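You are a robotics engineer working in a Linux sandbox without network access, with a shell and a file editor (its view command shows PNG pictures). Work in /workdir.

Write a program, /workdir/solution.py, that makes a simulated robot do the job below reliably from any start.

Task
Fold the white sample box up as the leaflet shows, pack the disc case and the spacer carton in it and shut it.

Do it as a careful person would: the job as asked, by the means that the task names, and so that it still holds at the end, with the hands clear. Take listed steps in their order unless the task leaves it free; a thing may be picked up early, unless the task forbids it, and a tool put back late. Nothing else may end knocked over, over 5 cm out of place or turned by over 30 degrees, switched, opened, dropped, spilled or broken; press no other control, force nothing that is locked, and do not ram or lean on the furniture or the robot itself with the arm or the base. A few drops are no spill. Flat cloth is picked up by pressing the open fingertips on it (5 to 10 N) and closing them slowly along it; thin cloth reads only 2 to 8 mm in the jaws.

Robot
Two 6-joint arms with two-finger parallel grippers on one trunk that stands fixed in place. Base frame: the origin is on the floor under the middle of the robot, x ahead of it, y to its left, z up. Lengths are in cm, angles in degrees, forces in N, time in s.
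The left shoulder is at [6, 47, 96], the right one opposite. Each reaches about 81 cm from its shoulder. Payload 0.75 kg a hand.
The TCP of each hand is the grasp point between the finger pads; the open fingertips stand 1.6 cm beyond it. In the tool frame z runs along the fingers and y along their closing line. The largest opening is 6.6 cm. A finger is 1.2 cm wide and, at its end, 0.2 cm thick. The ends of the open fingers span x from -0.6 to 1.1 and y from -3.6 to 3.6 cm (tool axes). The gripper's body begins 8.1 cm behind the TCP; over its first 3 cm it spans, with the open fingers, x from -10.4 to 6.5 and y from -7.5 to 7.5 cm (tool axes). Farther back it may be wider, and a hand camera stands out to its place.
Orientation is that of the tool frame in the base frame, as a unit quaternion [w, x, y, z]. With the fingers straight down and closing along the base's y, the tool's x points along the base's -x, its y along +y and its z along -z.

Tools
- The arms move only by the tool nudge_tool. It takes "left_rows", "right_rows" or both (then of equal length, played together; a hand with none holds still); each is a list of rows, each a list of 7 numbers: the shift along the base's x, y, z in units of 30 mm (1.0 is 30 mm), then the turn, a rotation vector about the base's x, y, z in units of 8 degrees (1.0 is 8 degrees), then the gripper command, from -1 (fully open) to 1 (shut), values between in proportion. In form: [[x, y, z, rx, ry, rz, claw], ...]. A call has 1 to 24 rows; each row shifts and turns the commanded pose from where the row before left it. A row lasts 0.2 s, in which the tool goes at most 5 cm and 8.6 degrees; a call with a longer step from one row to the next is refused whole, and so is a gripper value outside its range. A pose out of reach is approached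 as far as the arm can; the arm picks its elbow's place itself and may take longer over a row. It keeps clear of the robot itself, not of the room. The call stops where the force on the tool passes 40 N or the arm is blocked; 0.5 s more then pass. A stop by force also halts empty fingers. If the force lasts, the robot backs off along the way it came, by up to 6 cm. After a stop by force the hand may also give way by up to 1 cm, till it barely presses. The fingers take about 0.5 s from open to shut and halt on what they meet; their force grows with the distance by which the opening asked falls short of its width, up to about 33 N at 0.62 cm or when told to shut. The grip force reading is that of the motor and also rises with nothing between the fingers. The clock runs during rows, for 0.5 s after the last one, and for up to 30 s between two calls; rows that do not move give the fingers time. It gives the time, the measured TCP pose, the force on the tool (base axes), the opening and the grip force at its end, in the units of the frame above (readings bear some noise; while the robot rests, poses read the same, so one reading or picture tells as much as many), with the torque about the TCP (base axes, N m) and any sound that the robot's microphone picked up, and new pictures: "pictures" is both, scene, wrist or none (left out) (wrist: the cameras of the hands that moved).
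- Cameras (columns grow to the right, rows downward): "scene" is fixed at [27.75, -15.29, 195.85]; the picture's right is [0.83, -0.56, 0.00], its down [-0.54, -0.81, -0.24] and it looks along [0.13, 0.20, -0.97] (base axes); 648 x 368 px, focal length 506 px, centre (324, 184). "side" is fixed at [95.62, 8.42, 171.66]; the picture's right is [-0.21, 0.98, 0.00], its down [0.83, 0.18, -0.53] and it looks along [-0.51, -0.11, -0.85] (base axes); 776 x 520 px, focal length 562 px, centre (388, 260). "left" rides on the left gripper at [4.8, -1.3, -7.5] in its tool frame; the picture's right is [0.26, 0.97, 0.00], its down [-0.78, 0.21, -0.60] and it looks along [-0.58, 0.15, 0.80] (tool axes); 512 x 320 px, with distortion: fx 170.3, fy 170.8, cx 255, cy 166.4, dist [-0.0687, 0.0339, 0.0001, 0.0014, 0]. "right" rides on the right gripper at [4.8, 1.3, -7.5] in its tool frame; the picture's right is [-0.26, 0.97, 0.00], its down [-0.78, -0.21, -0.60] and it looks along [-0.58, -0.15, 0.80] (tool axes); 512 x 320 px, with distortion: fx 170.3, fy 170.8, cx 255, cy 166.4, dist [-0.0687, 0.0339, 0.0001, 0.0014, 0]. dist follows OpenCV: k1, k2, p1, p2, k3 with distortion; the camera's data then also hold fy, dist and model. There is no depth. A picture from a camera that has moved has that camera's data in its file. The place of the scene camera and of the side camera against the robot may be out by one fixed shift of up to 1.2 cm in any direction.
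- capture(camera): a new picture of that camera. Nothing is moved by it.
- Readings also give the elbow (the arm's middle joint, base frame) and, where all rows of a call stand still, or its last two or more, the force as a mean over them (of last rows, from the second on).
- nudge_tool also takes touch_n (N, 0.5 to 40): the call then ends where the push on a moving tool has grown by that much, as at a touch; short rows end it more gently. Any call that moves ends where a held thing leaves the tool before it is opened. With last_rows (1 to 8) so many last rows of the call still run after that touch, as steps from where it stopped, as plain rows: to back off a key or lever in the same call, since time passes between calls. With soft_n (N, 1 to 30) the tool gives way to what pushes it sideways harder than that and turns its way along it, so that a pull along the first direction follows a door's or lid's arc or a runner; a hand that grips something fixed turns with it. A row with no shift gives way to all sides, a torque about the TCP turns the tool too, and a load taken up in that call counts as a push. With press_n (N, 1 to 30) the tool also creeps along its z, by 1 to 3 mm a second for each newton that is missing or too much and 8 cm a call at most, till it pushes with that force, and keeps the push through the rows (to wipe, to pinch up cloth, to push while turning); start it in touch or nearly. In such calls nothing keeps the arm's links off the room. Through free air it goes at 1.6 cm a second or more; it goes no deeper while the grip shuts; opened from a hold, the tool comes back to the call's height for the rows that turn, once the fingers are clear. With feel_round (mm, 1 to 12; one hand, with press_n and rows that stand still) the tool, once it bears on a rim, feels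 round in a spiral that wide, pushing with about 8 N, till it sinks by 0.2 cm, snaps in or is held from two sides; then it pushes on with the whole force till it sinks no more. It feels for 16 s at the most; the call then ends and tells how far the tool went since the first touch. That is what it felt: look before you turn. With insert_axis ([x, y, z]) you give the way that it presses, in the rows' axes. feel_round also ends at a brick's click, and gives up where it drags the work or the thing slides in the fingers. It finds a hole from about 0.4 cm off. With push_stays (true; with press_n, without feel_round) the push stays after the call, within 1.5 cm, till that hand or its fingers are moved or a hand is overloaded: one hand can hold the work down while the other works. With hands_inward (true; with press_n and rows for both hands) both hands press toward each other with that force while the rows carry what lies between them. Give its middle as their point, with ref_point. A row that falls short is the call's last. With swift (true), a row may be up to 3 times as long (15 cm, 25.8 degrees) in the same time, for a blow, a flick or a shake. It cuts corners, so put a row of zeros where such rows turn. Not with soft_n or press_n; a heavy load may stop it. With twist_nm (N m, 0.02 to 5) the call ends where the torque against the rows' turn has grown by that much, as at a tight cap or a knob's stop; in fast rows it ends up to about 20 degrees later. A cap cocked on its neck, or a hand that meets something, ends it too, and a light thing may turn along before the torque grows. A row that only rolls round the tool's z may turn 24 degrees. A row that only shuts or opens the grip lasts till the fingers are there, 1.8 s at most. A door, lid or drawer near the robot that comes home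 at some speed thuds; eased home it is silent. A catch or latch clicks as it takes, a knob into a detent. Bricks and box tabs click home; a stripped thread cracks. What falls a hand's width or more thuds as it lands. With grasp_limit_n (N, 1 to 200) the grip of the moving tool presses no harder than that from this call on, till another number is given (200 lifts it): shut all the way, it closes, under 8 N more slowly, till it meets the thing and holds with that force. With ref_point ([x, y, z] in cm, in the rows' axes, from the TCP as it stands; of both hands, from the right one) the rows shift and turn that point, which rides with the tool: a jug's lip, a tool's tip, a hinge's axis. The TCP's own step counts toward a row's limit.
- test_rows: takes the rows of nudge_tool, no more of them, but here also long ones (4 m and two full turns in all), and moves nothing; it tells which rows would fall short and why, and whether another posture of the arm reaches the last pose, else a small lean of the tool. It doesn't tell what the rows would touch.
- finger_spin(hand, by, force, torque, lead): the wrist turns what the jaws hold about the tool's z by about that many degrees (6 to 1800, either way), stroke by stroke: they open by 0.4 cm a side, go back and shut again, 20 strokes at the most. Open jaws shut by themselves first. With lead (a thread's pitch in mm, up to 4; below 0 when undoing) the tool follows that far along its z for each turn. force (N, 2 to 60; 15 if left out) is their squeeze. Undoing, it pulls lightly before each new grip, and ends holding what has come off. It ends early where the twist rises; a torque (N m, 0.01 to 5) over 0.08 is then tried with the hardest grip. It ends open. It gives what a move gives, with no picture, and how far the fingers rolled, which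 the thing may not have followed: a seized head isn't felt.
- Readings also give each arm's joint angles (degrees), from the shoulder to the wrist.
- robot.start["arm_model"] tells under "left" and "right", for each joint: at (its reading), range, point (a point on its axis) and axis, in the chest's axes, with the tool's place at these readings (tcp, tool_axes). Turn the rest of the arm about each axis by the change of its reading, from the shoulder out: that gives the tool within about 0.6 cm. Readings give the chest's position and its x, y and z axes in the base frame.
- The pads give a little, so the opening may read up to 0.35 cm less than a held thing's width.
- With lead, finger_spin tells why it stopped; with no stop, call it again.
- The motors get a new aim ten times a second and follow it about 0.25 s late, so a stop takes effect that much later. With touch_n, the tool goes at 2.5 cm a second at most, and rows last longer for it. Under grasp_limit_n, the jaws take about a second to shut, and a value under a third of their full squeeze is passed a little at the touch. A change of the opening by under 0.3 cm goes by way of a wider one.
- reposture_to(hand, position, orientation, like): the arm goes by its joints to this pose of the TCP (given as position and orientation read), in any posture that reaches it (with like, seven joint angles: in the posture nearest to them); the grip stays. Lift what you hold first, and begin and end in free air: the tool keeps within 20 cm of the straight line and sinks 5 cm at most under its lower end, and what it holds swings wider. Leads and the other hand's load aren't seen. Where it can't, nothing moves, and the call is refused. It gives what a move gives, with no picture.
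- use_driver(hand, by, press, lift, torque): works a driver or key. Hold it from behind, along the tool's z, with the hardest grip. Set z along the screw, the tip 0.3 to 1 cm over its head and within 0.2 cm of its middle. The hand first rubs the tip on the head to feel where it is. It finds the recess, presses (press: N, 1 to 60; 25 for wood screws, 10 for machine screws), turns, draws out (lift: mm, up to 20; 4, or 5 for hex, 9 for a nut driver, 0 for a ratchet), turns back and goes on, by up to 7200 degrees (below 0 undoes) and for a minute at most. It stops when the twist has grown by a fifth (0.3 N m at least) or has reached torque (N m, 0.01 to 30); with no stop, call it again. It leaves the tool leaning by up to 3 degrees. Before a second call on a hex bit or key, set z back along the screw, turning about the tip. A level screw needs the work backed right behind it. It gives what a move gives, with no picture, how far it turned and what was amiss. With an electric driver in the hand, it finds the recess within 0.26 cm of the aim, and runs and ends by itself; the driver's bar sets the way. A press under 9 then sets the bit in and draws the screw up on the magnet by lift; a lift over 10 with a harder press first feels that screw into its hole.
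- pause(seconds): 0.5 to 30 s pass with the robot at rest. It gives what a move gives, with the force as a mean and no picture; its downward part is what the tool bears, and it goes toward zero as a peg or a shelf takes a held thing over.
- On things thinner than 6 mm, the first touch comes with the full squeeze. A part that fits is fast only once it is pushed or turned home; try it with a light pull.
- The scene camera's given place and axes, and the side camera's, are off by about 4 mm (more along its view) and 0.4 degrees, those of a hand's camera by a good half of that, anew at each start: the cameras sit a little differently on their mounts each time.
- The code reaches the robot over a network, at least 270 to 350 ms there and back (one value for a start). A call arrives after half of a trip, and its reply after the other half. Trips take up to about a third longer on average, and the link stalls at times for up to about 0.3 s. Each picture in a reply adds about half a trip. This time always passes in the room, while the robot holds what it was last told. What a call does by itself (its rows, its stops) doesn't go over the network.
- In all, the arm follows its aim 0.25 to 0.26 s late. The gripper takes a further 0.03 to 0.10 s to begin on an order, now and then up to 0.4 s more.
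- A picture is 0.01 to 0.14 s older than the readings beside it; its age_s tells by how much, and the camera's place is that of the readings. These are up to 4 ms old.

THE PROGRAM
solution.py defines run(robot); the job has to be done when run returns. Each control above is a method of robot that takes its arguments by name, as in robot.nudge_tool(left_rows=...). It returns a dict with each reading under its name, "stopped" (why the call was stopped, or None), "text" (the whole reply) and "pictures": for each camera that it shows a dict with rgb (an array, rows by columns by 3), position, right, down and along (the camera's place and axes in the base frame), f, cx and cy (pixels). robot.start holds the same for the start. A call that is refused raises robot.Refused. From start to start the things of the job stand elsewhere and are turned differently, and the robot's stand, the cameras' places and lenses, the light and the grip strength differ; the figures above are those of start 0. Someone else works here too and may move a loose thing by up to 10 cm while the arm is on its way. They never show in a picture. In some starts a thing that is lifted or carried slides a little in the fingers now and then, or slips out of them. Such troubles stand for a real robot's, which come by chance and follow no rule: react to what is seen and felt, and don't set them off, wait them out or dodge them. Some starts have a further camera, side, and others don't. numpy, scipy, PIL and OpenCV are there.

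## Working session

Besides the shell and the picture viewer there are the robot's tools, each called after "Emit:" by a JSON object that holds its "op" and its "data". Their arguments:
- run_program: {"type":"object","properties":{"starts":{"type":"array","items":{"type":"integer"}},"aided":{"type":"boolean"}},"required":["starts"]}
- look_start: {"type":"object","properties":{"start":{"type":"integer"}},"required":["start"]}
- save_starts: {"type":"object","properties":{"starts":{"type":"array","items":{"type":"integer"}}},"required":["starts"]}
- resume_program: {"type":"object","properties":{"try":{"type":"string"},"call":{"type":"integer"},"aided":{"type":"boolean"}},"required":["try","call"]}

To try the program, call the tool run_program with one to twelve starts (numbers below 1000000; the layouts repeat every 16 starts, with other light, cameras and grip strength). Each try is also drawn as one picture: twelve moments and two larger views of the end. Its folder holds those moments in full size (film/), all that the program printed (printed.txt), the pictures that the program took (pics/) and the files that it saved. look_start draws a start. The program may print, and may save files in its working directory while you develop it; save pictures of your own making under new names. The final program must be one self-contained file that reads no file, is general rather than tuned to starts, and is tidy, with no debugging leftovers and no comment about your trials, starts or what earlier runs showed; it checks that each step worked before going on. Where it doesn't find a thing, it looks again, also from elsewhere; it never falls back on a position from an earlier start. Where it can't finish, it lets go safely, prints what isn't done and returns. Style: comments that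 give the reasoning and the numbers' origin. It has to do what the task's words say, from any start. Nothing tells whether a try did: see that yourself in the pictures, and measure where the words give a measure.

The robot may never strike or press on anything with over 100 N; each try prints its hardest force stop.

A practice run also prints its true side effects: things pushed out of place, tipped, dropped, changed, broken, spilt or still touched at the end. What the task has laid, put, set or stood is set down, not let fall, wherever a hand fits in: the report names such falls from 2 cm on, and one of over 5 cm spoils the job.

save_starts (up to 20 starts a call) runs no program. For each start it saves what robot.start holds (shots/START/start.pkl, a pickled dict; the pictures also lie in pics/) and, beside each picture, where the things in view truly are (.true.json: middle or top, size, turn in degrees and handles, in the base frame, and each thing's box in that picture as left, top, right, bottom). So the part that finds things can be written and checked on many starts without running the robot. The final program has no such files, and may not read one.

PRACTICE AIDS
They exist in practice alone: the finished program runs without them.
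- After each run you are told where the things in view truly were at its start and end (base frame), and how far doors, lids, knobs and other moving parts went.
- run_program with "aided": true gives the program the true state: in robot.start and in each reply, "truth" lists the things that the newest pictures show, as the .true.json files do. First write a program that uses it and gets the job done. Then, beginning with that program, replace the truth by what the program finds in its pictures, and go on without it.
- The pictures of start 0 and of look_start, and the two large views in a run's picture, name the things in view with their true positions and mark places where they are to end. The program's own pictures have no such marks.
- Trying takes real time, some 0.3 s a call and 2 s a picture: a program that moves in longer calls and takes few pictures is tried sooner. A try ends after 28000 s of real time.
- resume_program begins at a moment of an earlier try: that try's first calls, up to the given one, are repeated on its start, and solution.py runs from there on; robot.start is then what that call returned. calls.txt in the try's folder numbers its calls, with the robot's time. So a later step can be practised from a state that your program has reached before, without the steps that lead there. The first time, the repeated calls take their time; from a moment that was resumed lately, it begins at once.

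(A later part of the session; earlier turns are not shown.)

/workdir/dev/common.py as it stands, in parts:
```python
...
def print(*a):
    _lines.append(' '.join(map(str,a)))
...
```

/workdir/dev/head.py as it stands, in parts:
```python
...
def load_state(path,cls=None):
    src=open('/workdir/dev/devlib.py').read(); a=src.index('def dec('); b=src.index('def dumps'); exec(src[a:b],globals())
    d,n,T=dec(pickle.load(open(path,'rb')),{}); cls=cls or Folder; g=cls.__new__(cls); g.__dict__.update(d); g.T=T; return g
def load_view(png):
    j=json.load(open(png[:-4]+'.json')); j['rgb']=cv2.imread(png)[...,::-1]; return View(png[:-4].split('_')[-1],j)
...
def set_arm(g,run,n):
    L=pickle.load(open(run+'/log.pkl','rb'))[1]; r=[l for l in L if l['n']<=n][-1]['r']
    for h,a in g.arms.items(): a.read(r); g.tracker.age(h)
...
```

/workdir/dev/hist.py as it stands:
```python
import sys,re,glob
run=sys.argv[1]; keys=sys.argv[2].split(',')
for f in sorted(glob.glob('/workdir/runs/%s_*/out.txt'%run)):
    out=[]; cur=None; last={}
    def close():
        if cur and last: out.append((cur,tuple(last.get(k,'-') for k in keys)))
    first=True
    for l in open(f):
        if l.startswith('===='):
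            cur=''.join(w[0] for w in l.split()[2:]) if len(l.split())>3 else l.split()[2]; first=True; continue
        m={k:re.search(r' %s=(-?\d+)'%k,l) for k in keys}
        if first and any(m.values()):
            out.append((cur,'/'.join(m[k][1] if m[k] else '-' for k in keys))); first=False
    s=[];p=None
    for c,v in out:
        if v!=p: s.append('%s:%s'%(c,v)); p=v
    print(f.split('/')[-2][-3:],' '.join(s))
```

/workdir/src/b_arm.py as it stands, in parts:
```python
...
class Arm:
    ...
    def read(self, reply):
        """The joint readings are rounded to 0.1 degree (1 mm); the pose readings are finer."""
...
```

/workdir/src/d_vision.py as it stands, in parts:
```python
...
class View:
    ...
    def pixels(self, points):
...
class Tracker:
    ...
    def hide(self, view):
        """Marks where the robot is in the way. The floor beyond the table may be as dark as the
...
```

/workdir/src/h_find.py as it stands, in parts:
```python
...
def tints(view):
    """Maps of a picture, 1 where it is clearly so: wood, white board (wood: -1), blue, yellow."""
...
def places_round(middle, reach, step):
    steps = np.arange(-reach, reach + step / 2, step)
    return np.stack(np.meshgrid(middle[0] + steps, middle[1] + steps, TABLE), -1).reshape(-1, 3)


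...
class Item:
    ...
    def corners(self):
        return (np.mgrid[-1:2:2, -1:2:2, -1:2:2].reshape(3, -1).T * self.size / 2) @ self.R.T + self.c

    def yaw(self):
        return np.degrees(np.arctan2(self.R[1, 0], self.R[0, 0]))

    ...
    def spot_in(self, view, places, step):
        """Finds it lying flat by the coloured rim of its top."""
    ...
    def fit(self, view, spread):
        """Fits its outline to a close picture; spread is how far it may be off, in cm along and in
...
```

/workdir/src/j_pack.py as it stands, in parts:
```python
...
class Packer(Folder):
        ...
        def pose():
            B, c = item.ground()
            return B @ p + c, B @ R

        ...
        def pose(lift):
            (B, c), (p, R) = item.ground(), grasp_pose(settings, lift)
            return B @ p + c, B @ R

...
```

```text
truly, at the end (base frame, cm): white sample box middle [38.7, -1.2, 74.1], turned 14.0 degrees; disc case middle [37.5, 2.4, 75.4], turned 14.0 degrees; white sample box inside top [38.7, -1.1, 74.3], turned 14.0 degrees; spacer carton middle [39.4, -4.1, 75.4], turned 14.0 degrees; leaflet middle [58.6, 31.7, 87.3], turned -43.0 degrees; white sample box left front ear middle [34.8, -11.3, 76.7], turned to 89.6 degrees (shut 90.0, open 0.0); white sample box wall top middle [40.8, -9.8, 79.2], turned to 90.9 degrees (shut 90.0, open 0.0); white sample box lid flap middle [40.6, -9.0, 77.9], turned to 89.1 degrees (shut 90.0, open 0.0); white sample box front wall middle [40.9, -10.1, 76.7], turned to 89.4 degrees (shut 90.0, open 0.0); white sample box inner wall middle [40.7, -9.4, 76.7], turned to 88.3 degrees (shut 90.0, open 0.0); white sample box back wall middle [36.5, 7.8, 76.7], turned to 87.4 degrees (shut 90.0, open 0.0);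 white sample box left back ear middle [30.4, 5.8, 76.7], turned to 89.4 degrees (shut 90.0, open 0.0)
truly, parts that move: white sample box back wall turns from 90 (shut) to 0 (open) degrees: -0 at the start, -2.1 to 90.5 on the way, 87.4 at the end; white sample box right back ear turns from 90 (shut) to 0 (open) degrees: 0 at the start, -77.8 to 155 on the way, 89.4 at the end; white sample box right side turns from 90 (shut) to 0 (open) degrees: 0 at the start, 0 to 162.2 on the way, 89.8 at the end; white sample box left back ear turns from 90 (shut) to 0 (open) degrees: 0 at the start, -39.1 to 156.4 on the way, 89.4 at the end; white sample box lid turns from 90 (shut) to 0 (open) degrees: 0 at the start, -1 to 94.5 on the way, 90 at the end; white sample box left side turns from 90 (shut) to 0 (open) degrees: 0 at the start, 0 to 151 on the way, 89.6 at the end; white sample box right lid wing turns from 90 (shut) to 0 (open) degrees: 0 at the start, 0 to 161.8 on the way, 90.5 at the end; white sample box left lid wing turns from 90 (shut) to 0 (open) degrees: 0 at the start, 0 to 160 on the way, 95.4 at the end
ls 134 rs 114 [41,-7,16] lbe 30 rbe 19 lfe 20 rfe 24 inner 138 raise 17 [36,1,28] front 68 [48,-1,42] tuck 83 lw 136 rw 94 [38,-2,14] back 35 dc 34 sc 93 lid 37
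   #1168 seen 88 91 0.9 gap 6.61 g0 F [-0.  2. -2.] miss [-0.11  0.14 -0.19] back=87 RBE=89 RS=90 LBE=89 lid=90 LS=90 RW=90 LW=95 front=89 RFE=90 top=91 inner=88 LFE=90 tuck=89 box 38.7 -1.2 0

start 178: the program ran to its end; ended at 2296 s after 1100 calls; force stops 2, the hardest at 44 N; side effects: none; picture: runs/095_start178/film.png
truly, at the start (base frame, cm): white sample box middle [38.5, 22.9, 74.1], turned 52.0 degrees; disc case middle [60.9, -15.9, 75.1], turned -143.0 degrees; white sample box inside top [38.3, 23.0, 74.3], turned 52.0 degrees; spacer carton middle [50.0, -6.8, 75.1], turned -16.0 degrees; white sample box left side middle [31.3, 13.7, 74.1], turned to 0.0 degrees (shut 90.0, open 0.0); white sample box left back ear middle [22.1, 20.9, 74.1], turned to 0.0 degrees (shut 90.0, open 0.0); white sample box back wall middle [29.2, 30.2, 74.1], turned to -0.0 degrees (shut 90.0, open 0.0); white sample box left front ear middle [40.5, 6.5, 74.1], turned to -0.0 degrees (shut 90.0, open 0.0); white sample box front wall middle [47.7, 15.7, 74.1], turned to -0.0 degrees (shut 90.0, open 0.0); white sample box wall top middle [50.0, 13.9, 74.1], turned to -0.0 degrees (shut 90.0, open 0.0); white sample box right side middle [45.7, 32.2, 74.1], turned to 0.0 degrees (shut 90.0, open 0.0); white sample box left lid wing middle [13.6, 28.8, 74.1], turned to 0.0 degrees (shut 90.0, open 0.0); white sample box inner wall middle [52.2, 12.2, 74.1], turned to -0.0 degrees (shut 90.0, open 0.0); white sample box lid middle [20.4, 37.1, 74.1], turned to 0.0 degrees (shut 90.0, open 0.0); white sample box right back ear middle [36.5, 39.3, 74.1], turned to 0.0 degrees (shut 90.0, open 0.0); white sample box right front ear middle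 [54.9, 24.9, 74.1], turned to -0.0 degrees (shut 90.0, open 0.0)
truly, at the end (base frame, cm): white sample box middle [42.5, -0.2, 74.1], turned 5.0 degrees; disc case middle [42.0, 3.9, 75.4], turned -177.0 degrees; white sample box inside top [42.4, -0.1, 74.3], turned 5.0 degrees; spacer carton middle [42.7, -3.1, 75.4], turned 6.0 degrees; leaflet middle [61.9, 37.4, 87.3], turned -58.0 degrees; white sample box left front ear middle [37.0, -9.6, 76.7], turned to 89.6 degrees (shut 90.0, open 0.0); white sample box wall top middle [43.2, -9.1, 79.3], turned to 90.2 degrees (shut 90.0, open 0.0); white sample box left back ear middle [35.4, 8.0, 76.7], turned to 89.4 degrees (shut 90.0, open 0.0); white sample box back wall middle [41.6, 9.0, 76.7], turned to 87.4 degrees (shut 90.0, open 0.0)
truly, parts that move: white sample box left side turns from 90 (shut) to 0 (open) degrees: 0 at the start, 0 to 162.1 on the way, 89.6 at the end; white sample box left back ear turns from 90 (shut) to 0 (open) degrees: 0 at the start, -77.6 to 156.4 on the way, 89.4 at the end; white sample box back wall turns from 90 (shut) to 0 (open) degrees: -0 at the start, -2.1 to 90.5 on the way, 87.4 at the end; white sample box left front ear turns from 90 (shut) to 0 (open) degrees: -0 at the start, -77.2 to 150.6 on the way, 89.6 at the end; white sample box front wall turns from 90 (shut) to 0 (open) degrees: -0 at the start, -0.3 to 90.6 on the way, 89.4 at the end; white sample box wall top turns from 90 (shut) to 0 (open) degrees: -0 at the start, -0.1 to 93.9 on the way, 90.2 at the end; white sample box right side turns from 90 (shut) to 0 (open) degrees: 0 at the start, 0 to 162 on the way, 90.5 at the end; white sample box left lid wing turns from 90 (shut) to 0 (open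) degrees: 0 at the start, 0 to 160.3 on the way, 89.9 at the end
[no] [no] [no] [no] [39,14,36] ls 124 rs 136 lbe 25 [42,-3,11] rbe 34 lfe 26 rfe 21 inner 119 raise 22 front 74 tuck 78 [44,-1,11] lw 118 rw 81 back 20 dc 32 [43,0,5] sc 45 lid 41
   #1098 seen 88 91 0.9 gap 6.61 g0 F [ 1.  0. -1.] miss [-0.09 -0.03 -0.23] LS=90 LBE=89 back=87 LFE=90 front=89 top=90 RS=90 LW=90 inner=89 lid=91 RBE=90 RFE=90 RW=90 tuck=88 box 42.5 -0.2 0

start 179: the program ran to its end; ended at 2756 s after 1318 calls; force stops 2, the hardest at 41 N; side effects: none; picture: runs/095_start179/film.png
truly, at the start (base frame, cm): white sample box middle [39.3, 9.7, 74.1], turned 65.0 degrees; disc case middle [58.9, -6.5, 75.1], turned -101.0 degrees; white sample box inside top [39.1, 9.8, 74.3], turned 65.0 degrees; spacer carton middle [66.6, 15.8, 75.1], turned -91.0 degrees; white sample box left side middle [34.4, -1.0, 74.1], turned to 0.0 degrees (shut 90.0, open 0.0); white sample box left front ear middle [45.1, -5.8, 74.1], turned to -0.0 degrees (shut 90.0, open 0.0); white sample box right back ear middle [33.5, 25.2, 74.1], turned to 0.0 degrees (shut 90.0, open 0.0); white sample box right side middle [44.1, 20.4, 74.1], turned to 0.0 degrees (shut 90.0, open 0.0); white sample box back wall middle [28.6, 14.6, 74.1], turned to -0.0 degrees (shut 90.0, open 0.0); white sample box right lid wing middle [22.6, 29.1, 74.1], turned to 0.0 degrees (shut 90.0, open 0.0); white sample box left back ear middle [23.8, 3.9, 74.1], turned to 0.0 degrees (shut 90.0, open 0.0); white sample box lid middle [18.4, 19.2, 74.1], turned to 0.0 degrees (shut 90.0, open 0.0); leaflet middle [42.1, 51.7, 87.3], turned -33.0 degrees; white sample box front wall middle [49.9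, 4.8, 74.1], turned to -0.0 degrees (shut 90.0, open 0.0); white sample box wall top middle [52.6, 3.6, 74.1], turned to -0.0 degrees (shut 90.0, open 0.0); white sample box inner wall middle [55.1, 2.4, 74.1], turned to -0.0 degrees (shut 90.0, open 0.0)
truly, at the end (base frame, cm): white sample box middle [43.7, -5.0, 74.1], turned 7.0 degrees; disc case middle [43.2, -1.5, 75.4], turned -173.0 degrees; white sample box inside top [43.7, -4.8, 74.3], turned 7.0 degrees; spacer carton middle [66.6, 15.8, 75.1], turned -91.0 degrees; white sample box right lid wing middle [49.6, 16.8, 82.3], turned to 91.5 degrees (shut 90.0, open 0.0); white sample box right back ear middle [48.8, 4.6, 76.7], turned to 89.3 degrees (shut 90.0, open 0.0); white sample box right side middle [52.7, -3.9, 76.7], turned to 90.7 degrees (shut 90.0, open 0.0); white sample box lid middle [41.0, 16.3, 80.3], turned to -0.8 degrees (shut 90.0, open 0.0); white sample box back wall middle [42.2, 6.3, 75.3], turned to 27.3 degrees (shut 90.0, open 0.0); white sample box lid flap middle [40.1, 23.3, 86.2], turned to 81.9 degrees (shut 90.0, open 0.0); white sample box left back ear middle [36.3, 3.1, 76.7], turned to 87.7 degrees (shut 90.0, open 0.0); white sample box right front ear middle [51.0, -13.1, 76.7], turned to 87.8 degrees (shut 90.0, open 0.0); white sample box left lid wing middle [32.4, 14.6, 82.3], turned to 89.6 degrees (shut 90.0, open 0.0); white sample box inner wall middle [45.0, -14.9, 79.2], turned to 84.1 degrees (shut 90.0, open 0.0); white sample box wall top middle [45.3, -17.3, 78.4], turned to 35.5 degrees (shut 90.0, open 0.0); white sample box front wall middle [45.1, -15.7, 76.1], turned to 50.5 degrees (shut 90.0, open 0.0)
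truly, parts that move: white sample box left side turns from 90 (shut) to 0 (open) degrees: 0 at the start, 0 to 162 on the way, 89.2 at the end; white sample box left front ear turns from 90 (shut) to 0 (open) degrees: -0 at the start, -76.7 to 152.4 on the way, 86.7 at the end; white sample box right back ear turns from 90 (shut) to 0 (open) degrees: 0 at the start, -75.7 to 158.6 on the way, 89.3 at the end; white sample box right side turns from 90 (shut) to 0 (open) degrees: 0 at the start, 0 to 161.5 on the way, 90.7 at the end; white sample box back wall turns from 90 (shut) to 0 (open) degrees: -0 at the start, -1.7 to 72.6 on the way, 27.3 at the end; white sample box right lid wing turns from 90 (shut) to 0 (open) degrees: 0 at the start, 0 to 153.6 on the way, 91.5 at the end; white sample box left back ear turns from 90 (shut) to 0 (open) degrees: 0 at the start, -77 to 153.3 on the way, 87.7 at the end; white sample box lid turns from 90 (shut) to 0 (open) degrees: 0 at the start, -0.8 to 2.9 on the way, -0.8 at the end
[no] [no] [no] ls 149 [41,-3,13] rs 139 lbe 23 rbe 24 lfe 25 rfe 21 inner 120 raise 21 front 58 tuck 128 [43,-5,5] lw 90 rw 79 back 23 STOP@1011 STOP@1053 STOP@1083 STOP@1110 dc 66 STOP@1197 STOP@1216 STOP@1235 STOP@1250 STOP@1265 STOP@1283 STOP@1302
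FAILED #1318 the spacer carton is not where it was

start 180: the program ran to its end; ended at 358 s after 125 calls; force stops 0; side effects: none; picture: runs/095_start180/film.png
truly, at the start (base frame, cm): white sample box middle [34.3, 11.7, 74.1], turned 44.0 degrees; disc case middle [64.8, 14.3, 75.1], turned -39.0 degrees; white sample box inside top [34.2, 11.9, 74.3], turned 44.0 degrees; spacer carton middle [52.7, -9.4, 75.1], turned 98.0 degrees; white sample box right back ear middle [34.5, 28.3, 74.1], turned to 0.0 degrees (shut 90.0, open 0.0); white sample box right side middle [42.7, 19.9, 74.1], turned to 0.0 degrees (shut 90.0, open 0.0); white sample box back wall middle [26.1, 20.1, 74.1], turned to -0.0 degrees (shut 90.0, open 0.0); leaflet middle [47.5, 41.8, 87.3], turned -54.0 degrees; white sample box right lid wing middle [25.7, 35.8, 74.1], turned to 0.0 degrees (shut 90.0, open 0.0); white sample box left front ear middle [34.2, -4.8, 74.1], turned to -0.0 degrees (shut 90.0, open 0.0); white sample box lid middle [18.3, 28.1, 74.1], turned to 0.0 degrees (shut 90.0, open 0.0); white sample box right front ear middle [50.9, 11.6, 74.1], turned to -0.0 degrees (shut 90.0, open 0.0); white sample box front wall middle [42.6, 3.4, 74.1], turned to -0.0 degrees (shut 90.0, open 0.0); white sample box left back ear middle [17.8, 11.9, 74.1], turned to 0.0 degrees (shut 90.0, open 0.0); white sample box left side middle [26.0, 3.5, 74.1], turned to 0.0 degrees (shut 90.0, open 0.0); white sample box wall top middle [44.6, 1.3, 74.1], turned to -0.0 degrees (shut 90.0, open 0.0)
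truly, at the end (base frame, cm): white sample box middle [34.3, 11.7, 74.1], turned 44.0 degrees; disc case middle [64.8, 14.3, 75.1], turned -39.0 degrees; white sample box inside top [34.2, 11.9, 74.3], turned 44.0 degrees; spacer carton middle [52.7, -9.4, 75.1], turned 98.0 degrees; white sample box right front ear middle [50.9, 11.6, 74.1], turned to -0.0 degrees (shut 90.0, open 0.0); white sample box right side middle [42.7, 19.9, 74.1], turned to 0.0 degrees (shut 90.0, open 0.0); white sample box inner wall middle [46.6, -0.7, 74.1], turned to -0.0 degrees (shut 90.0, open 0.0); white sample box wall top middle [44.6, 1.3, 74.1], turned to -0.0 degrees (shut 90.0, open 0.0); white sample box front wall middle [42.6, 3.4, 74.1], turned to -0.0 degrees (shut 90.0, open 0.0); leaflet middle [47.5, 41.8, 87.3], turned -54.0 degrees; white sample box right back ear middle [34.5, 28.3, 74.1], turned to 0.0 degrees (shut 90.0, open 0.0); white sample box left front ear middle [34.2, -4.8, 74.1], turned to -0.0 degrees (shut 90.0, open 0.0); white sample box back wall middle [26.1, 20.1, 74.1], turned to -0.0 degrees (shut 90.0, open 0.0); white sample box left side middle [26.0, 3.5, 74.1], turned to 0.0 degrees (shut 90.0, open 0.0); white sample box right lid wing middle [25.7, 35.8, 74.1], turned to 0.0 degrees (shut 90.0, open 0.0)
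truly, parts that move: white sample box right back ear turns from 90 (shut) to 0 (open) degrees: 0 at the start, 0 to 0 on the way, 0 at the end; white sample box right side turns from 90 (shut) to 0 (open) degrees: 0 at the start, 0 to 0 on the way, 0 at the end; white sample box back wall turns from 90 (shut) to 0 (open) degrees: -0 at the start, -0 to -0 on the way, -0 at the end; white sample box right lid wing turns from 90 (shut) to 0 (open) degrees: 0 at the start, 0 to 0 on the way, 0 at the end; white sample box left front ear turns from 90 (shut) to 0 (open) degrees: -0 at the start, -0 to -0 on the way, -0 at the end; white sample box lid turns from 90 (shut) to 0 (open) degrees: 0 at the start, 0 to 0 on the way, 0 at the end; white sample box right front ear turns from 90 (shut) to 0 (open) degrees: -0 at the start, -0 to -0 on the way, -0 at the end; white sample box front wall turns from 90 (shut) to 0 (open) degrees: -0 at the start, -0 to -0 on the way, -0 at the end
STOP@45 STOP@57 STOP@68 STOP@80 STOP@92 STOP@101 STOP@113
FAILED #125 the disc case is not where it was
```

```bash
cd /workdir; for s in 180 170 179; do echo == $s; grep -n -E "STOP|located|====" runs/095_start$s/out.txt | tail -14 | cut -c1-150; done; ls runs/095_start180 | head -60 | tr '\n' ' '; cat dev/step dev/last
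```

```text
== 180
41:   #45 STOP the disc case is not where it was 0.0 gap 6.59 g0 F [ 2. -4. -0.] miss [ 0.2  -0.05  0.14]  box 34.3 11.7 0
50:   #57 STOP the disc case is not where it was 1.0 gap 6.59 g0 F [ 2. -6. -2.] miss [ 0.01 -0.11  0.07]  box 34.3 11.7 0
58:   #68 STOP the disc case is not where it was 2.0 gap 6.59 g0 F [ 2. -4. -0.] miss [ 0.05 -0.04 -0.02]  box 34.3 11.7 0
67:   #80 STOP the disc case is not where it was 3.0 gap 6.59 g0 F [ 1. -6.  0.] miss [ 0.12  0.08 -0.12]  box 34.3 11.7 0
76:   #92 STOP the disc case is not where it was 4.0 gap 6.59 g0 F [-1.  4.  0.] miss [ 0.03  0.13 -0.02]  box 34.3 11.7 0
82:   #101 STOP the disc case is not where it was 5.0 gap 6.59 g0 F [ 1. -5. -1.] miss [-0.02  0.02 -0.07]  box 34.3 11.7 0
91:   #113 STOP the disc case is not where it was 6.0 gap 6.59 g0 F [ 0. -2. -2.] miss [0.21 0.09 0.03]  box 34.3 11.7 0
100:   #125 STOP the disc case is not where it was 7.0 gap 6.59 g0 F [ 1.  1. -1.] miss [-0.06  0.2  -0.08]  box 34.3 11.7 0
== 170
768:==== #1266 spacer carton
769:   #1271 STOP the spacer carton is not where it was 1.0 gap 6.60 g0 F [-0.  0.  0.] miss [ 0.14 -0.04  0.03] RBE=89 RS=91 back=26 RW=97 lid=-1 RFE
775:==== #1282 spacer carton
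776:   #1286 STOP the spacer carton is not where it was 2.0 gap 6.60 g0 F [1. 0. 0.] miss [ 0.14 -0.04  0.03] RBE=89 RS=91 back=26 RW=97 lid=-1 RFE=90
782:==== #1297 spacer carton
783:   #1301 STOP the spacer carton is not where it was 3.0 gap 6.60 g0 F [ 1. -1.  0.] miss [ 0.14 -0.04  0.04] RBE=89 RS=91 back=26 RW=97 lid=-1 RFE
789:==== #1312 spacer carton
790:   #1318 STOP the spacer carton is not where it was 4.0 gap 6.60 g0 F [-1.  0.  0.] miss [ 0.14 -0.04  0.04] RBE=89 RS=91 back=26 RW=97 lid=-1 RFE
796:==== #1329 spacer carton
797:   #1334 STOP the spacer carton is not where it was 5.0 gap 6.60 g0 F [ 1. -1. -1.] miss [ 0.14 -0.04  0.04] RBE=89 RS=91 back=26 RW=97 lid=-1 RFE
803:==== #1345 spacer carton
804:   #1351 STOP the spacer carton is not where it was 6.0 gap 6.60 g0 F [-0. -1. -1.] miss [ 0.14 -0.04  0.04] RBE=89 RS=91 back=26 RW=97 lid=-1 RFE
810:==== #1362 spacer carton
811:   #1367 STOP the spacer carton is not where it was 7.0 gap 6.60 g0 F [-0.  0. -0.] miss [ 0.14 -0.04  0.04] RBE=89 RS=91 back=26 RW=97 lid=-1 RFE
== 179
674:==== #1210 spacer carton
675:   #1216 STOP the spacer carton is not where it was 1.0 gap 0.00 g6 F [ 1. -1. -0.] miss [0.05 0.15 0.02] LS=89 LFE=87 RBE=89 RS=91 back=27 RW=92 
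681:==== #1229 spacer carton
682:   #1235 STOP the spacer carton is not where it was 2.0 gap 0.00 g3 F [ 1. -2. -1.] miss [ 0.01 -0.16  0.21] LS=89 LFE=87 RBE=89 RS=91 back=27 RW=
688:==== #1247 spacer carton
689:   #1250 STOP the spacer carton is not where it was 3.0 gap 0.00 g9 F [ 2. -1. -1.] miss [ 0.04 -0.03  0.09] LS=89 LFE=87 RBE=89 RS=91 back=27 RW=
695:==== #1262 spacer carton
696:   #1265 STOP the spacer carton is not where it was 4.0 gap 0.00 g9 F [ 3. -1. -1.] miss [-0.08 -0.05  0.07] LS=89 LFE=87 RBE=89 RS=91 back=27 RW=
702:==== #1278 spacer carton
703:   #1283 STOP the spacer carton is not where it was 5.0 gap 0.00 g6 F [ 1. -1. -0.] miss [-0.07  0.05  0.05] LS=89 LFE=87 RBE=89 RS=91 back=27 RW=
709:==== #1296 spacer carton
710:   #1302 STOP the spacer carton is not where it was 6.0 gap 0.00 g7 F [-2.  1. -1.] miss [-0.06  0.11 -0.1 ] LS=89 LFE=87 RBE=89 RS=91 back=27 RW=
716:==== #1315 spacer carton
717:   #1318 STOP the spacer carton is not where it was 7.0 gap 0.00 g6 F [ 5. -2. -0.] miss [0.02 0.01 0.04] LS=89 LFE=87 RBE=89 RS=91 back=27 RW=92 
calls.txt film film.png out.txt pics printed.txt solution.py state_cal.pkl v011l.jpg v014l.jpg v016l.jpg v019l.jpg v021l.jpg v024r.jpg v028r.jpg v030r.jpg v034r.jpg v036r.jpg v038s.jpg v048s.jpg v060s.jpg v071s.jpg v083s.jpg v095s.jpg v104s.jpg v116s.jpg #!/bin/bash
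# step run stepname keepregex [maxlines]
awk -v s="$2" '/^====/{n=$0; sub(/^==== #[0-9]+ /,"",n); p=(n==s)} p' runs/$1/out.txt | grep -v "look#" | python3 -c "
import sys,re
keep=sys.argv[1]
for l in sys.stdin:
    l=re.sub(r' ([A-Za-z]+)=-?\d+',lambda m:m[0] if re.fullmatch(keep,m[1]) else '',l.rstrip())
    l=re.sub(r'np\.\w+\(([^)]*)\)|array',lambda m:m[1] or '',l); print(re.sub(' +',' ',l)[:210])" "$3" | head -${4:-30}
#!/bin/bash
# last hingeRegex grepRegex [maxlines] [run]
f=$(ls -d /workdir/runs/${4:-*}* | tail -1)/out.txt
grep -v "look#" $f | grep -E "${2:-.}" | python3 -c "
import sys,re
keep=sys.argv[1]
for l in list(sys.stdin)[:int(sys.argv[2])]:
    l=re.sub(r' ([A-Za-z]+)=-?\d+',lambda m:m[0] if re.fullmatch(keep,m[1]) else '',l.rstrip())
    l=re.sub(r'np\.\w+\(([^)]*)\)|array',lambda m:m[1] or '',l); l=re.sub(r'\(the readings are.*| box -?[\d.]+ -?[\d.]+ 0$','',l); print(re.sub(' +',' ',l)[:170])" "$1" ${3:-40}
```

```bash
cd /workdir; ls runs/095_start180/pics | tr '\n' ' '; echo; for s in 170 179; do ls runs/095_start$s/pics | tail -12 | tr '\n' ' '; echo; done; sed -n 30,50p runs/095_start180/out.txt | cut -c1-200; cat dev/mont.py
```

```text
000_left.json 000_left.png 000_right.json 000_right.png 000_scene.json 000_scene.png 000_side.json 000_side.png 007_scene.json 007_scene.png 008_scene.json 008_scene.png 009_scene.json 009_scene.png 010_scene.json 010_scene.png 011_scene.json 011_scene.png 014_left.json 014_left.png 018_left.json 018_left.png 021_left.json 021_left.png 025_left.json 025_left.png 028_left.json 028_left.png 032_right.json 032_right.png 039_right.json 039_right.png 042_right.json 042_right.png 048_right.json 048_right.png 051_right.json 051_right.png 053_scene.json 053_scene.png 054_scene.json 054_scene.png 061_left.json 061_left.png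 065_scene.json 065_scene.png 066_scene.json 066_scene.png 067_scene.json 067_scene.png 068_scene.json 068_scene.png 075_left.json 075_left.png 079_scene.json 079_scene.png 080_scene.json 080_scene.png 081_scene.json 081_scene.png 082_scene.json 082_scene.png 088_left.json 088_left.png 092_scene.json 092_scene.png 093_scene.json 093_scene.png 094_scene.json 094_scene.png 095_scene.json 095_scene.png 102_left.json 102_left.png 106_scene.json 106_scene.png 107_scene.json 107_scene.png 108_scene.json 108_scene.png 109_scene.json 109_scene.png 116_left.json 116_left.png 119_scene.json 119_scene.png 120_scene.json 120_scene.png 121_scene.json 121_scene.png 122_scene.json 122_scene.png 126_left.json 126_left.png 129_scene.json 129_scene.png 130_scene.json 130_scene.png 131_scene.json 131_scene.png 132_scene.json 132_scene.png 139_left.json 139_left.png 142_scene.json 142_scene.png 143_scene.json 143_scene.png 144_scene.json 144_scene.png 145_scene.json 145_scene.png 152_left.json 152_left.png 
972_left.json 972_left.png 977_left.json 977_left.png 979_left.json 979_left.png 991_left.json 991_left.png 994_left.json 994_left.png 997_left.json 997_left.png 
971_left.json 971_left.png 976_left.json 976_left.png 978_left.json 978_left.png 990_left.json 990_left.png 993_left.json 993_left.png 998_left.json 998_left.png 
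   #35 head pan, tilt: [12.2, 52.8]
   look#36 r 0.94 232 moved [ 0.03 -0.08 -0.01]
   #37 head pan, tilt: [12.2, 52.8]
   look#38 scene 0.99 164 [34.92 11.98 73.9 ] 44.7
box [0.62 0.28] 73.90 0.7 leaflet 1.9 [ 0.  -0.3] 2 [-1.05 -0.05  0.05] [-0.45  0.15  0.  ] ['column', 'leaflet', 'wall 0', 'wall 2', 'disc case', 'spacer carton', 'wall 1', 'wall 7'] [ 0.09 -0.08  0.
STATE cal call 38
   #40 head pan, tilt: [12.2, 52.8]
   #41 head pan, tilt: [12.2, 52.8]
   #42 head pan, tilt: [12.2, 52.8]
   #43 head pan, tilt: [12.2, 52.8]
   #44 head pan, tilt: [12.2, 52.8]
   #45 STOP the disc case is not where it was 0.0 gap 6.59 g0 F [ 2. -4. -0.] miss [ 0.2  -0.05  0.14]  box 34.3 11.7 0
   #46 head pan, tilt: [12.2, 52.8]
   #47 head pan, tilt: [12.2, 52.8]
   look#48 scene 0.99 164 [34.92 11.98 73.9 ] 44.7
   #52 head pan, tilt: [12.2, 52.8]
   #53 head pan, tilt: [12.2, 52.8]
   #54 head pan, tilt: [12.2, 52.8]
   #55 head pan, tilt: [12.2, 52.8]
   #56 head pan, tilt: [12.2, 52.8]
   #57 STOP the disc case is not where it was 1.0 gap 6.59 g0 F [ 2. -6. -2.] miss [ 0.01 -0.11  0.07]  box 34.3 11.7 0
import cv2,sys,numpy as np
# mont.py out cols width files...
cols=int(sys.argv[2]); w=int(sys.argv[3]); ims=[]
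for f in sys.argv[4:]:
    im=cv2.resize(cv2.imread(f),(w,w*5//8),interpolation=cv2.INTER_AREA); cv2.putText(im,f.split('/')[-1],(5,18),0,.6,(0,255,255),2); ims.append(im)
while len(ims)%cols: ims.append(0*ims[0])
cv2.imwrite(sys.argv[1],np.vstack([np.hstack(ims[i:i+cols]) for i in range(0,len(ims),cols)]))
```

```bash
cd /workdir; a=$(ls runs/095_start170/pics/*_right.png | sort -V | tail -1); b=$(ls runs/095_start179/pics/*_left.png | sort -V | tail -1); c=$(ls runs/095_start170/pics/*_scene.png | sort -V | tail -1);  python3 dev/mont.py /tmp/m.png 2 600 runs/095_start180/pics/061_left.png runs/095_start180/pics/067_scene.png $a $b; echo $a $b
```

```text
runs/095_start170/pics/1424_right.png runs/095_start179/pics/1375_left.png
```

View /tmp/m.png

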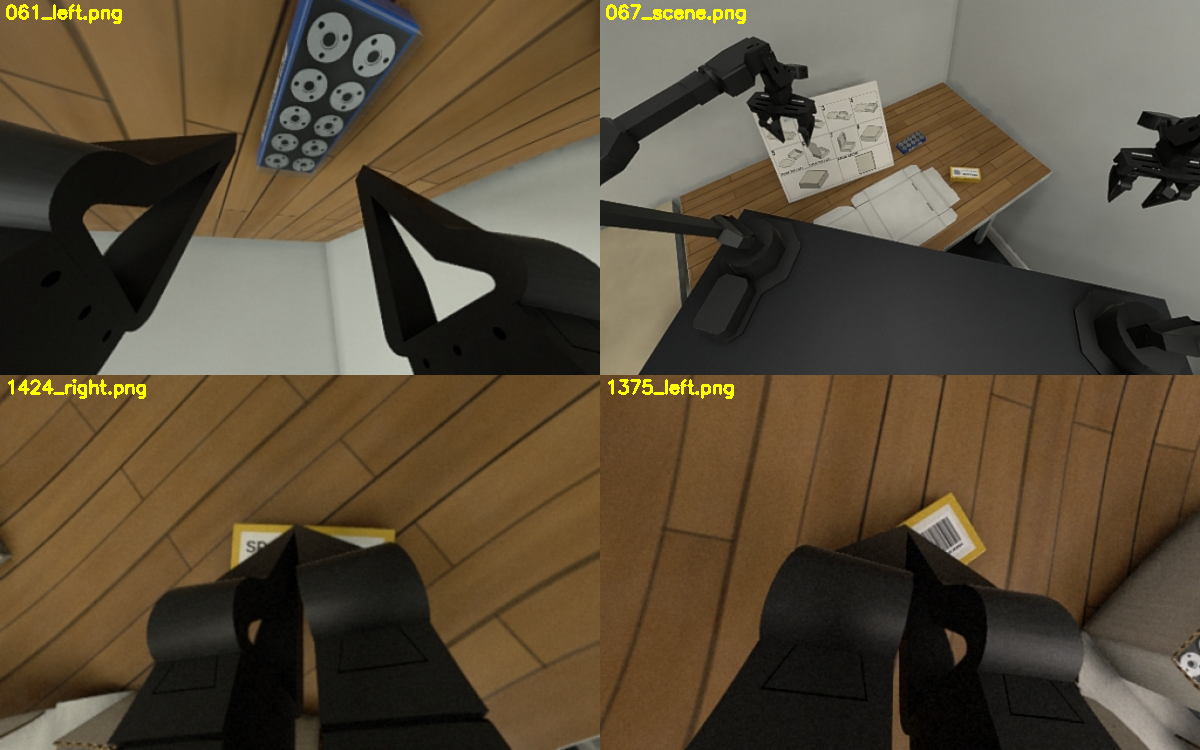

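```bash
cd /workdir; sed -n 30,45p dev/head.py; cat > /tmp/t1.py <<'EOF'
exec(open('/workdir/dev/head.py').read())
run='runs/095_start180'
g=load_state(run+'/state_cal.pkl',Job)
set_arm(g,run,45)
v=load_view(run+'/pics/061_left.png'); g.tracker.hide(v)
it=g.items[0]; print(it.c,it.yaw(), g.arms['left'].pose()[0])
def draw(name):
    im=cv2.resize(v.rgb[...,::-1].astype('u1'),None,fx=1.5,fy=1.5); uv,found,_=it.last
    for u,f in zip(uv,found): cv2.circle(im,(int((u[0]+.5)*1.5),int((u[1]+.5)*1.5)),2,(0,200,0) if f else (0,0,255),-1)
    for u in v.pixels(it.corners()): cv2.circle(im,(int(u[0]*1.5),int(u[1]*1.5)),3,(255,255,0),-1)
    return im
spread = np.r_[1, 1, 0.3, np.radians((1, 1, 4))]
print(it.fit(v,spread),it.last[2]); a=draw('a')
print(it.spot_in(v,places_round(it.c,14,1),1),it.score,it.c,it.yaw()); print(it.fit(v,spread))
t=cv2.cvtColor(cv2.resize((tints(v)['blue']*255).astype('u1'),None,fx=1.5,fy=1.5),cv2.COLOR_GRAY2BGR); t[cv2.resize(v.dark.astype('u1'),None,fx=1.5,fy=1.5)>0]//=2; t[...,2][cv2.resize(v.dark.astype('u1'),None,fx=1.5,fy=1.5)>0]+=60
cv2.imwrite('/tmp/m.png',np.hstack([a,t]))
EOF
python3 /tmp/t1.py
```

```text
    L=pickle.load(open(run+'/log.pkl','rb'))[1]; r=[l for l in L if l['n']<=n][-1]['r']
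    for h,a in g.arms.items(): a.read(r); g.tracker.age(h)
def arm_from_view(g,v):
    s=1 if v.name=='right' else -1
    C=np.array([[-.26*s,.97,0],[-.78,-.21*s,-.6],[-.58,-.15*s,.8]]).T; U,_,Vt=np.linalg.svd(C); C=U@Vt
    R=v.given[0]@C.T; p=v.given[1]-R@vec(4.8,1.3*s,-7.5)+R@TIP; a=g.arms[v.name]; a.q=a.ik(p,R)[0]; g.tracker.age(v.name)Traceback (most recent call last):
  File "/tmp/t1.py", line 4, in <module>
    set_arm(g,run,45)
    ~~~~~~~^^^^^^^^^^
  File "<string>", line 30, in set_arm
FileNotFoundError: [Errno 2] No such file or directory: 'runs/095_start180/log.pkl'
```

View /tmp/m.png

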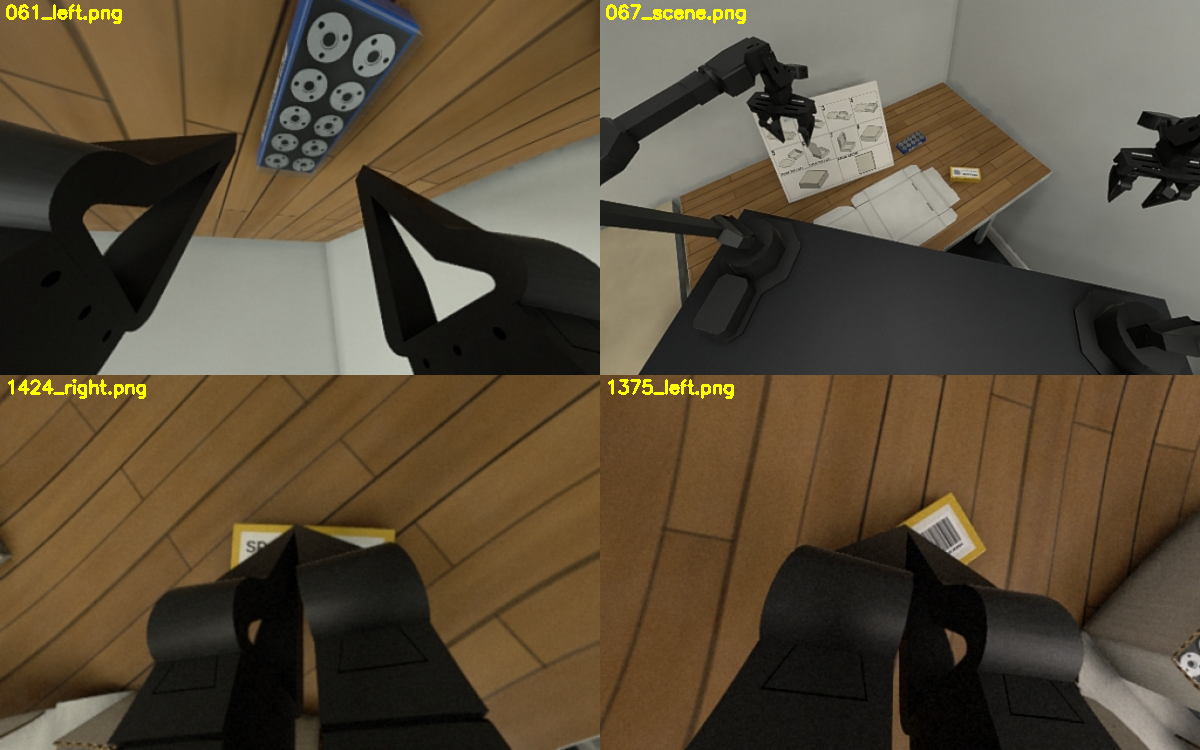

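```bash
cd /workdir; sed -i "s/^set_arm(g,run,45)//; s/^v=load_view(run+'\/pics\/061_left.png'); g.tracker.hide(v)/v=load_view(run+'\/pics\/061_left.png'); arm_from_view(g,v); g.tracker.hide(v)/" /tmp/t1.py; python3 /tmp/t1.py
```

```text
[63.75 14.25 75.15] 147.0 [63.9  14.39 79.35]
0.3176470588235294 [ 2.    0.67 -3.35 -0.13 -0.2  -1.08]
True 0.6454844567924738 [64.88 14.75 75.15] 141.0
0.5833333333333334
```

View /tmp/m.png

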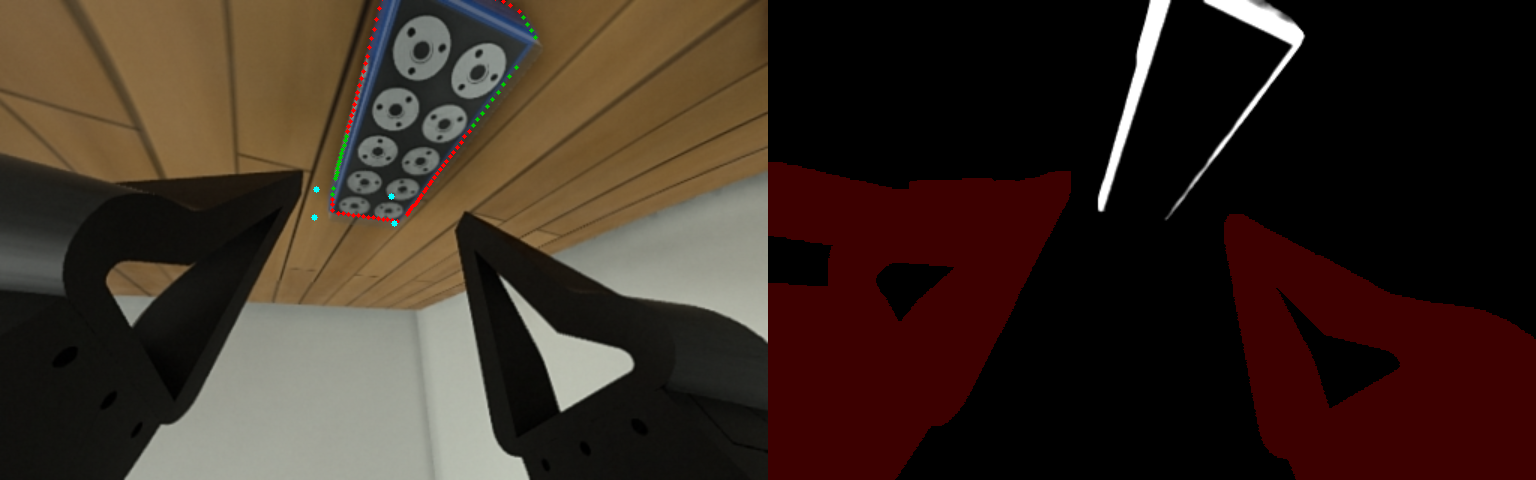

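```bash
cd /workdir; dev/step 095_start179 front 'front|top|inner|LFE|RFE' 40 | grep -v "push \|head pan"; python3 dev/hist.py 095 front,top,inner 2>/dev/null | grep -A0 179 | cut -c1-600; grep -n "heard" runs/095_start179/out.txt | cut -c1-120
```

```text
==== #612 front
#612 chose ('right', (0, 20, 1)) ('left', (([0. , 4. , 0.45]), ([0.15, 0.27, 0.95]), ([-0.87, 0.5 , 0. ]))) ('left', (([-5.5 , -8.7 , 5.63]), ([-0.47, 0.41, 0.78]), ([-0.88, -0.22, -0.41])))
 #629 beside 0.0 gap 6.59 g0 F [ 0. 1. -1.] miss [ 0.02 0.07 -0.06] LFE=87 front=17 top=1 inner=82 RFE=88 box 41.0 -1.5 0
 #630 lift 70.0 gap 6.59 g1 F [-4. -5. 0.] miss [ 0.24 -1.21 0.03] LFE=87 front=57 top=1 inner=82 RFE=88 box 41.0 -1.5 0
 #646 squeezed 0.0 gap 0.97 g27 F [-3. 1. 3.] miss [0.01 0.13 0.85] LFE=90 front=91 top=49 inner=126 RFE=90 box 41.0 -1.4 0
 #659 open 1.4 gap 1.33 g0 F [-1. 0. 2.] miss [ 0.32 -0.51 0.64] LFE=90 front=90 top=60 inner=115 RFE=90 box 41.6 -1.8 0
 #660 squeezed 0.0 gap 0.82 g27 F [1. 2. 0.] miss [ 0.27 -0.52 0.21] LFE=90 front=90 top=62 inner=118 RFE=90 box 41.6 -1.8 0
 #661 pressed 27.0 gap 0.00 g19 F [ 2. -6. 29.] miss [-0.37 0.2 -0.2 ] LFE=90 front=90 top=62 inner=117 RFE=90 box 41.6 -1.8 0
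 #662 pressed 30.7 gap 0.00 g19 F [ 3. -3. 35.] miss [-0.38 0.2 -0.21] LFE=90 front=90 top=63 inner=117 RFE=90 box 41.6 -1.8 0
 #663 heard: click, click
 #663 open 1.4 gap 1.33 g0 F [3. 2. 1.] miss [ 0.35 -0.8 0.14] LFE=90 front=90 top=76 inner=103 RFE=90 box 41.5 -2.1 10
 #665 pressed 30.7 gap 0.00 g19 F [ 1. -4. 26.] miss [-1.26 1.15 -2.32] LFE=90 front=90 top=75 inner=106 RFE=90 box 41.4 -2.1 10
 #666 pressed 36.8 gap 0.00 g19 F [ 0. -5. 34.] miss [-1.35 1.19 -2.37] LFE=90 front=90 top=75 inner=106 RFE=90 box 41.3 -2.0 10
#670 measured fit 0.54 34 box off [-0.47 -0.08] -1.0
179 inner:-/2/- raise:1/-/89 front:17/1/82 tuck:52/36/84 lw:51/36/84 back:50/36/84
365:   #663 heard: click, click
```

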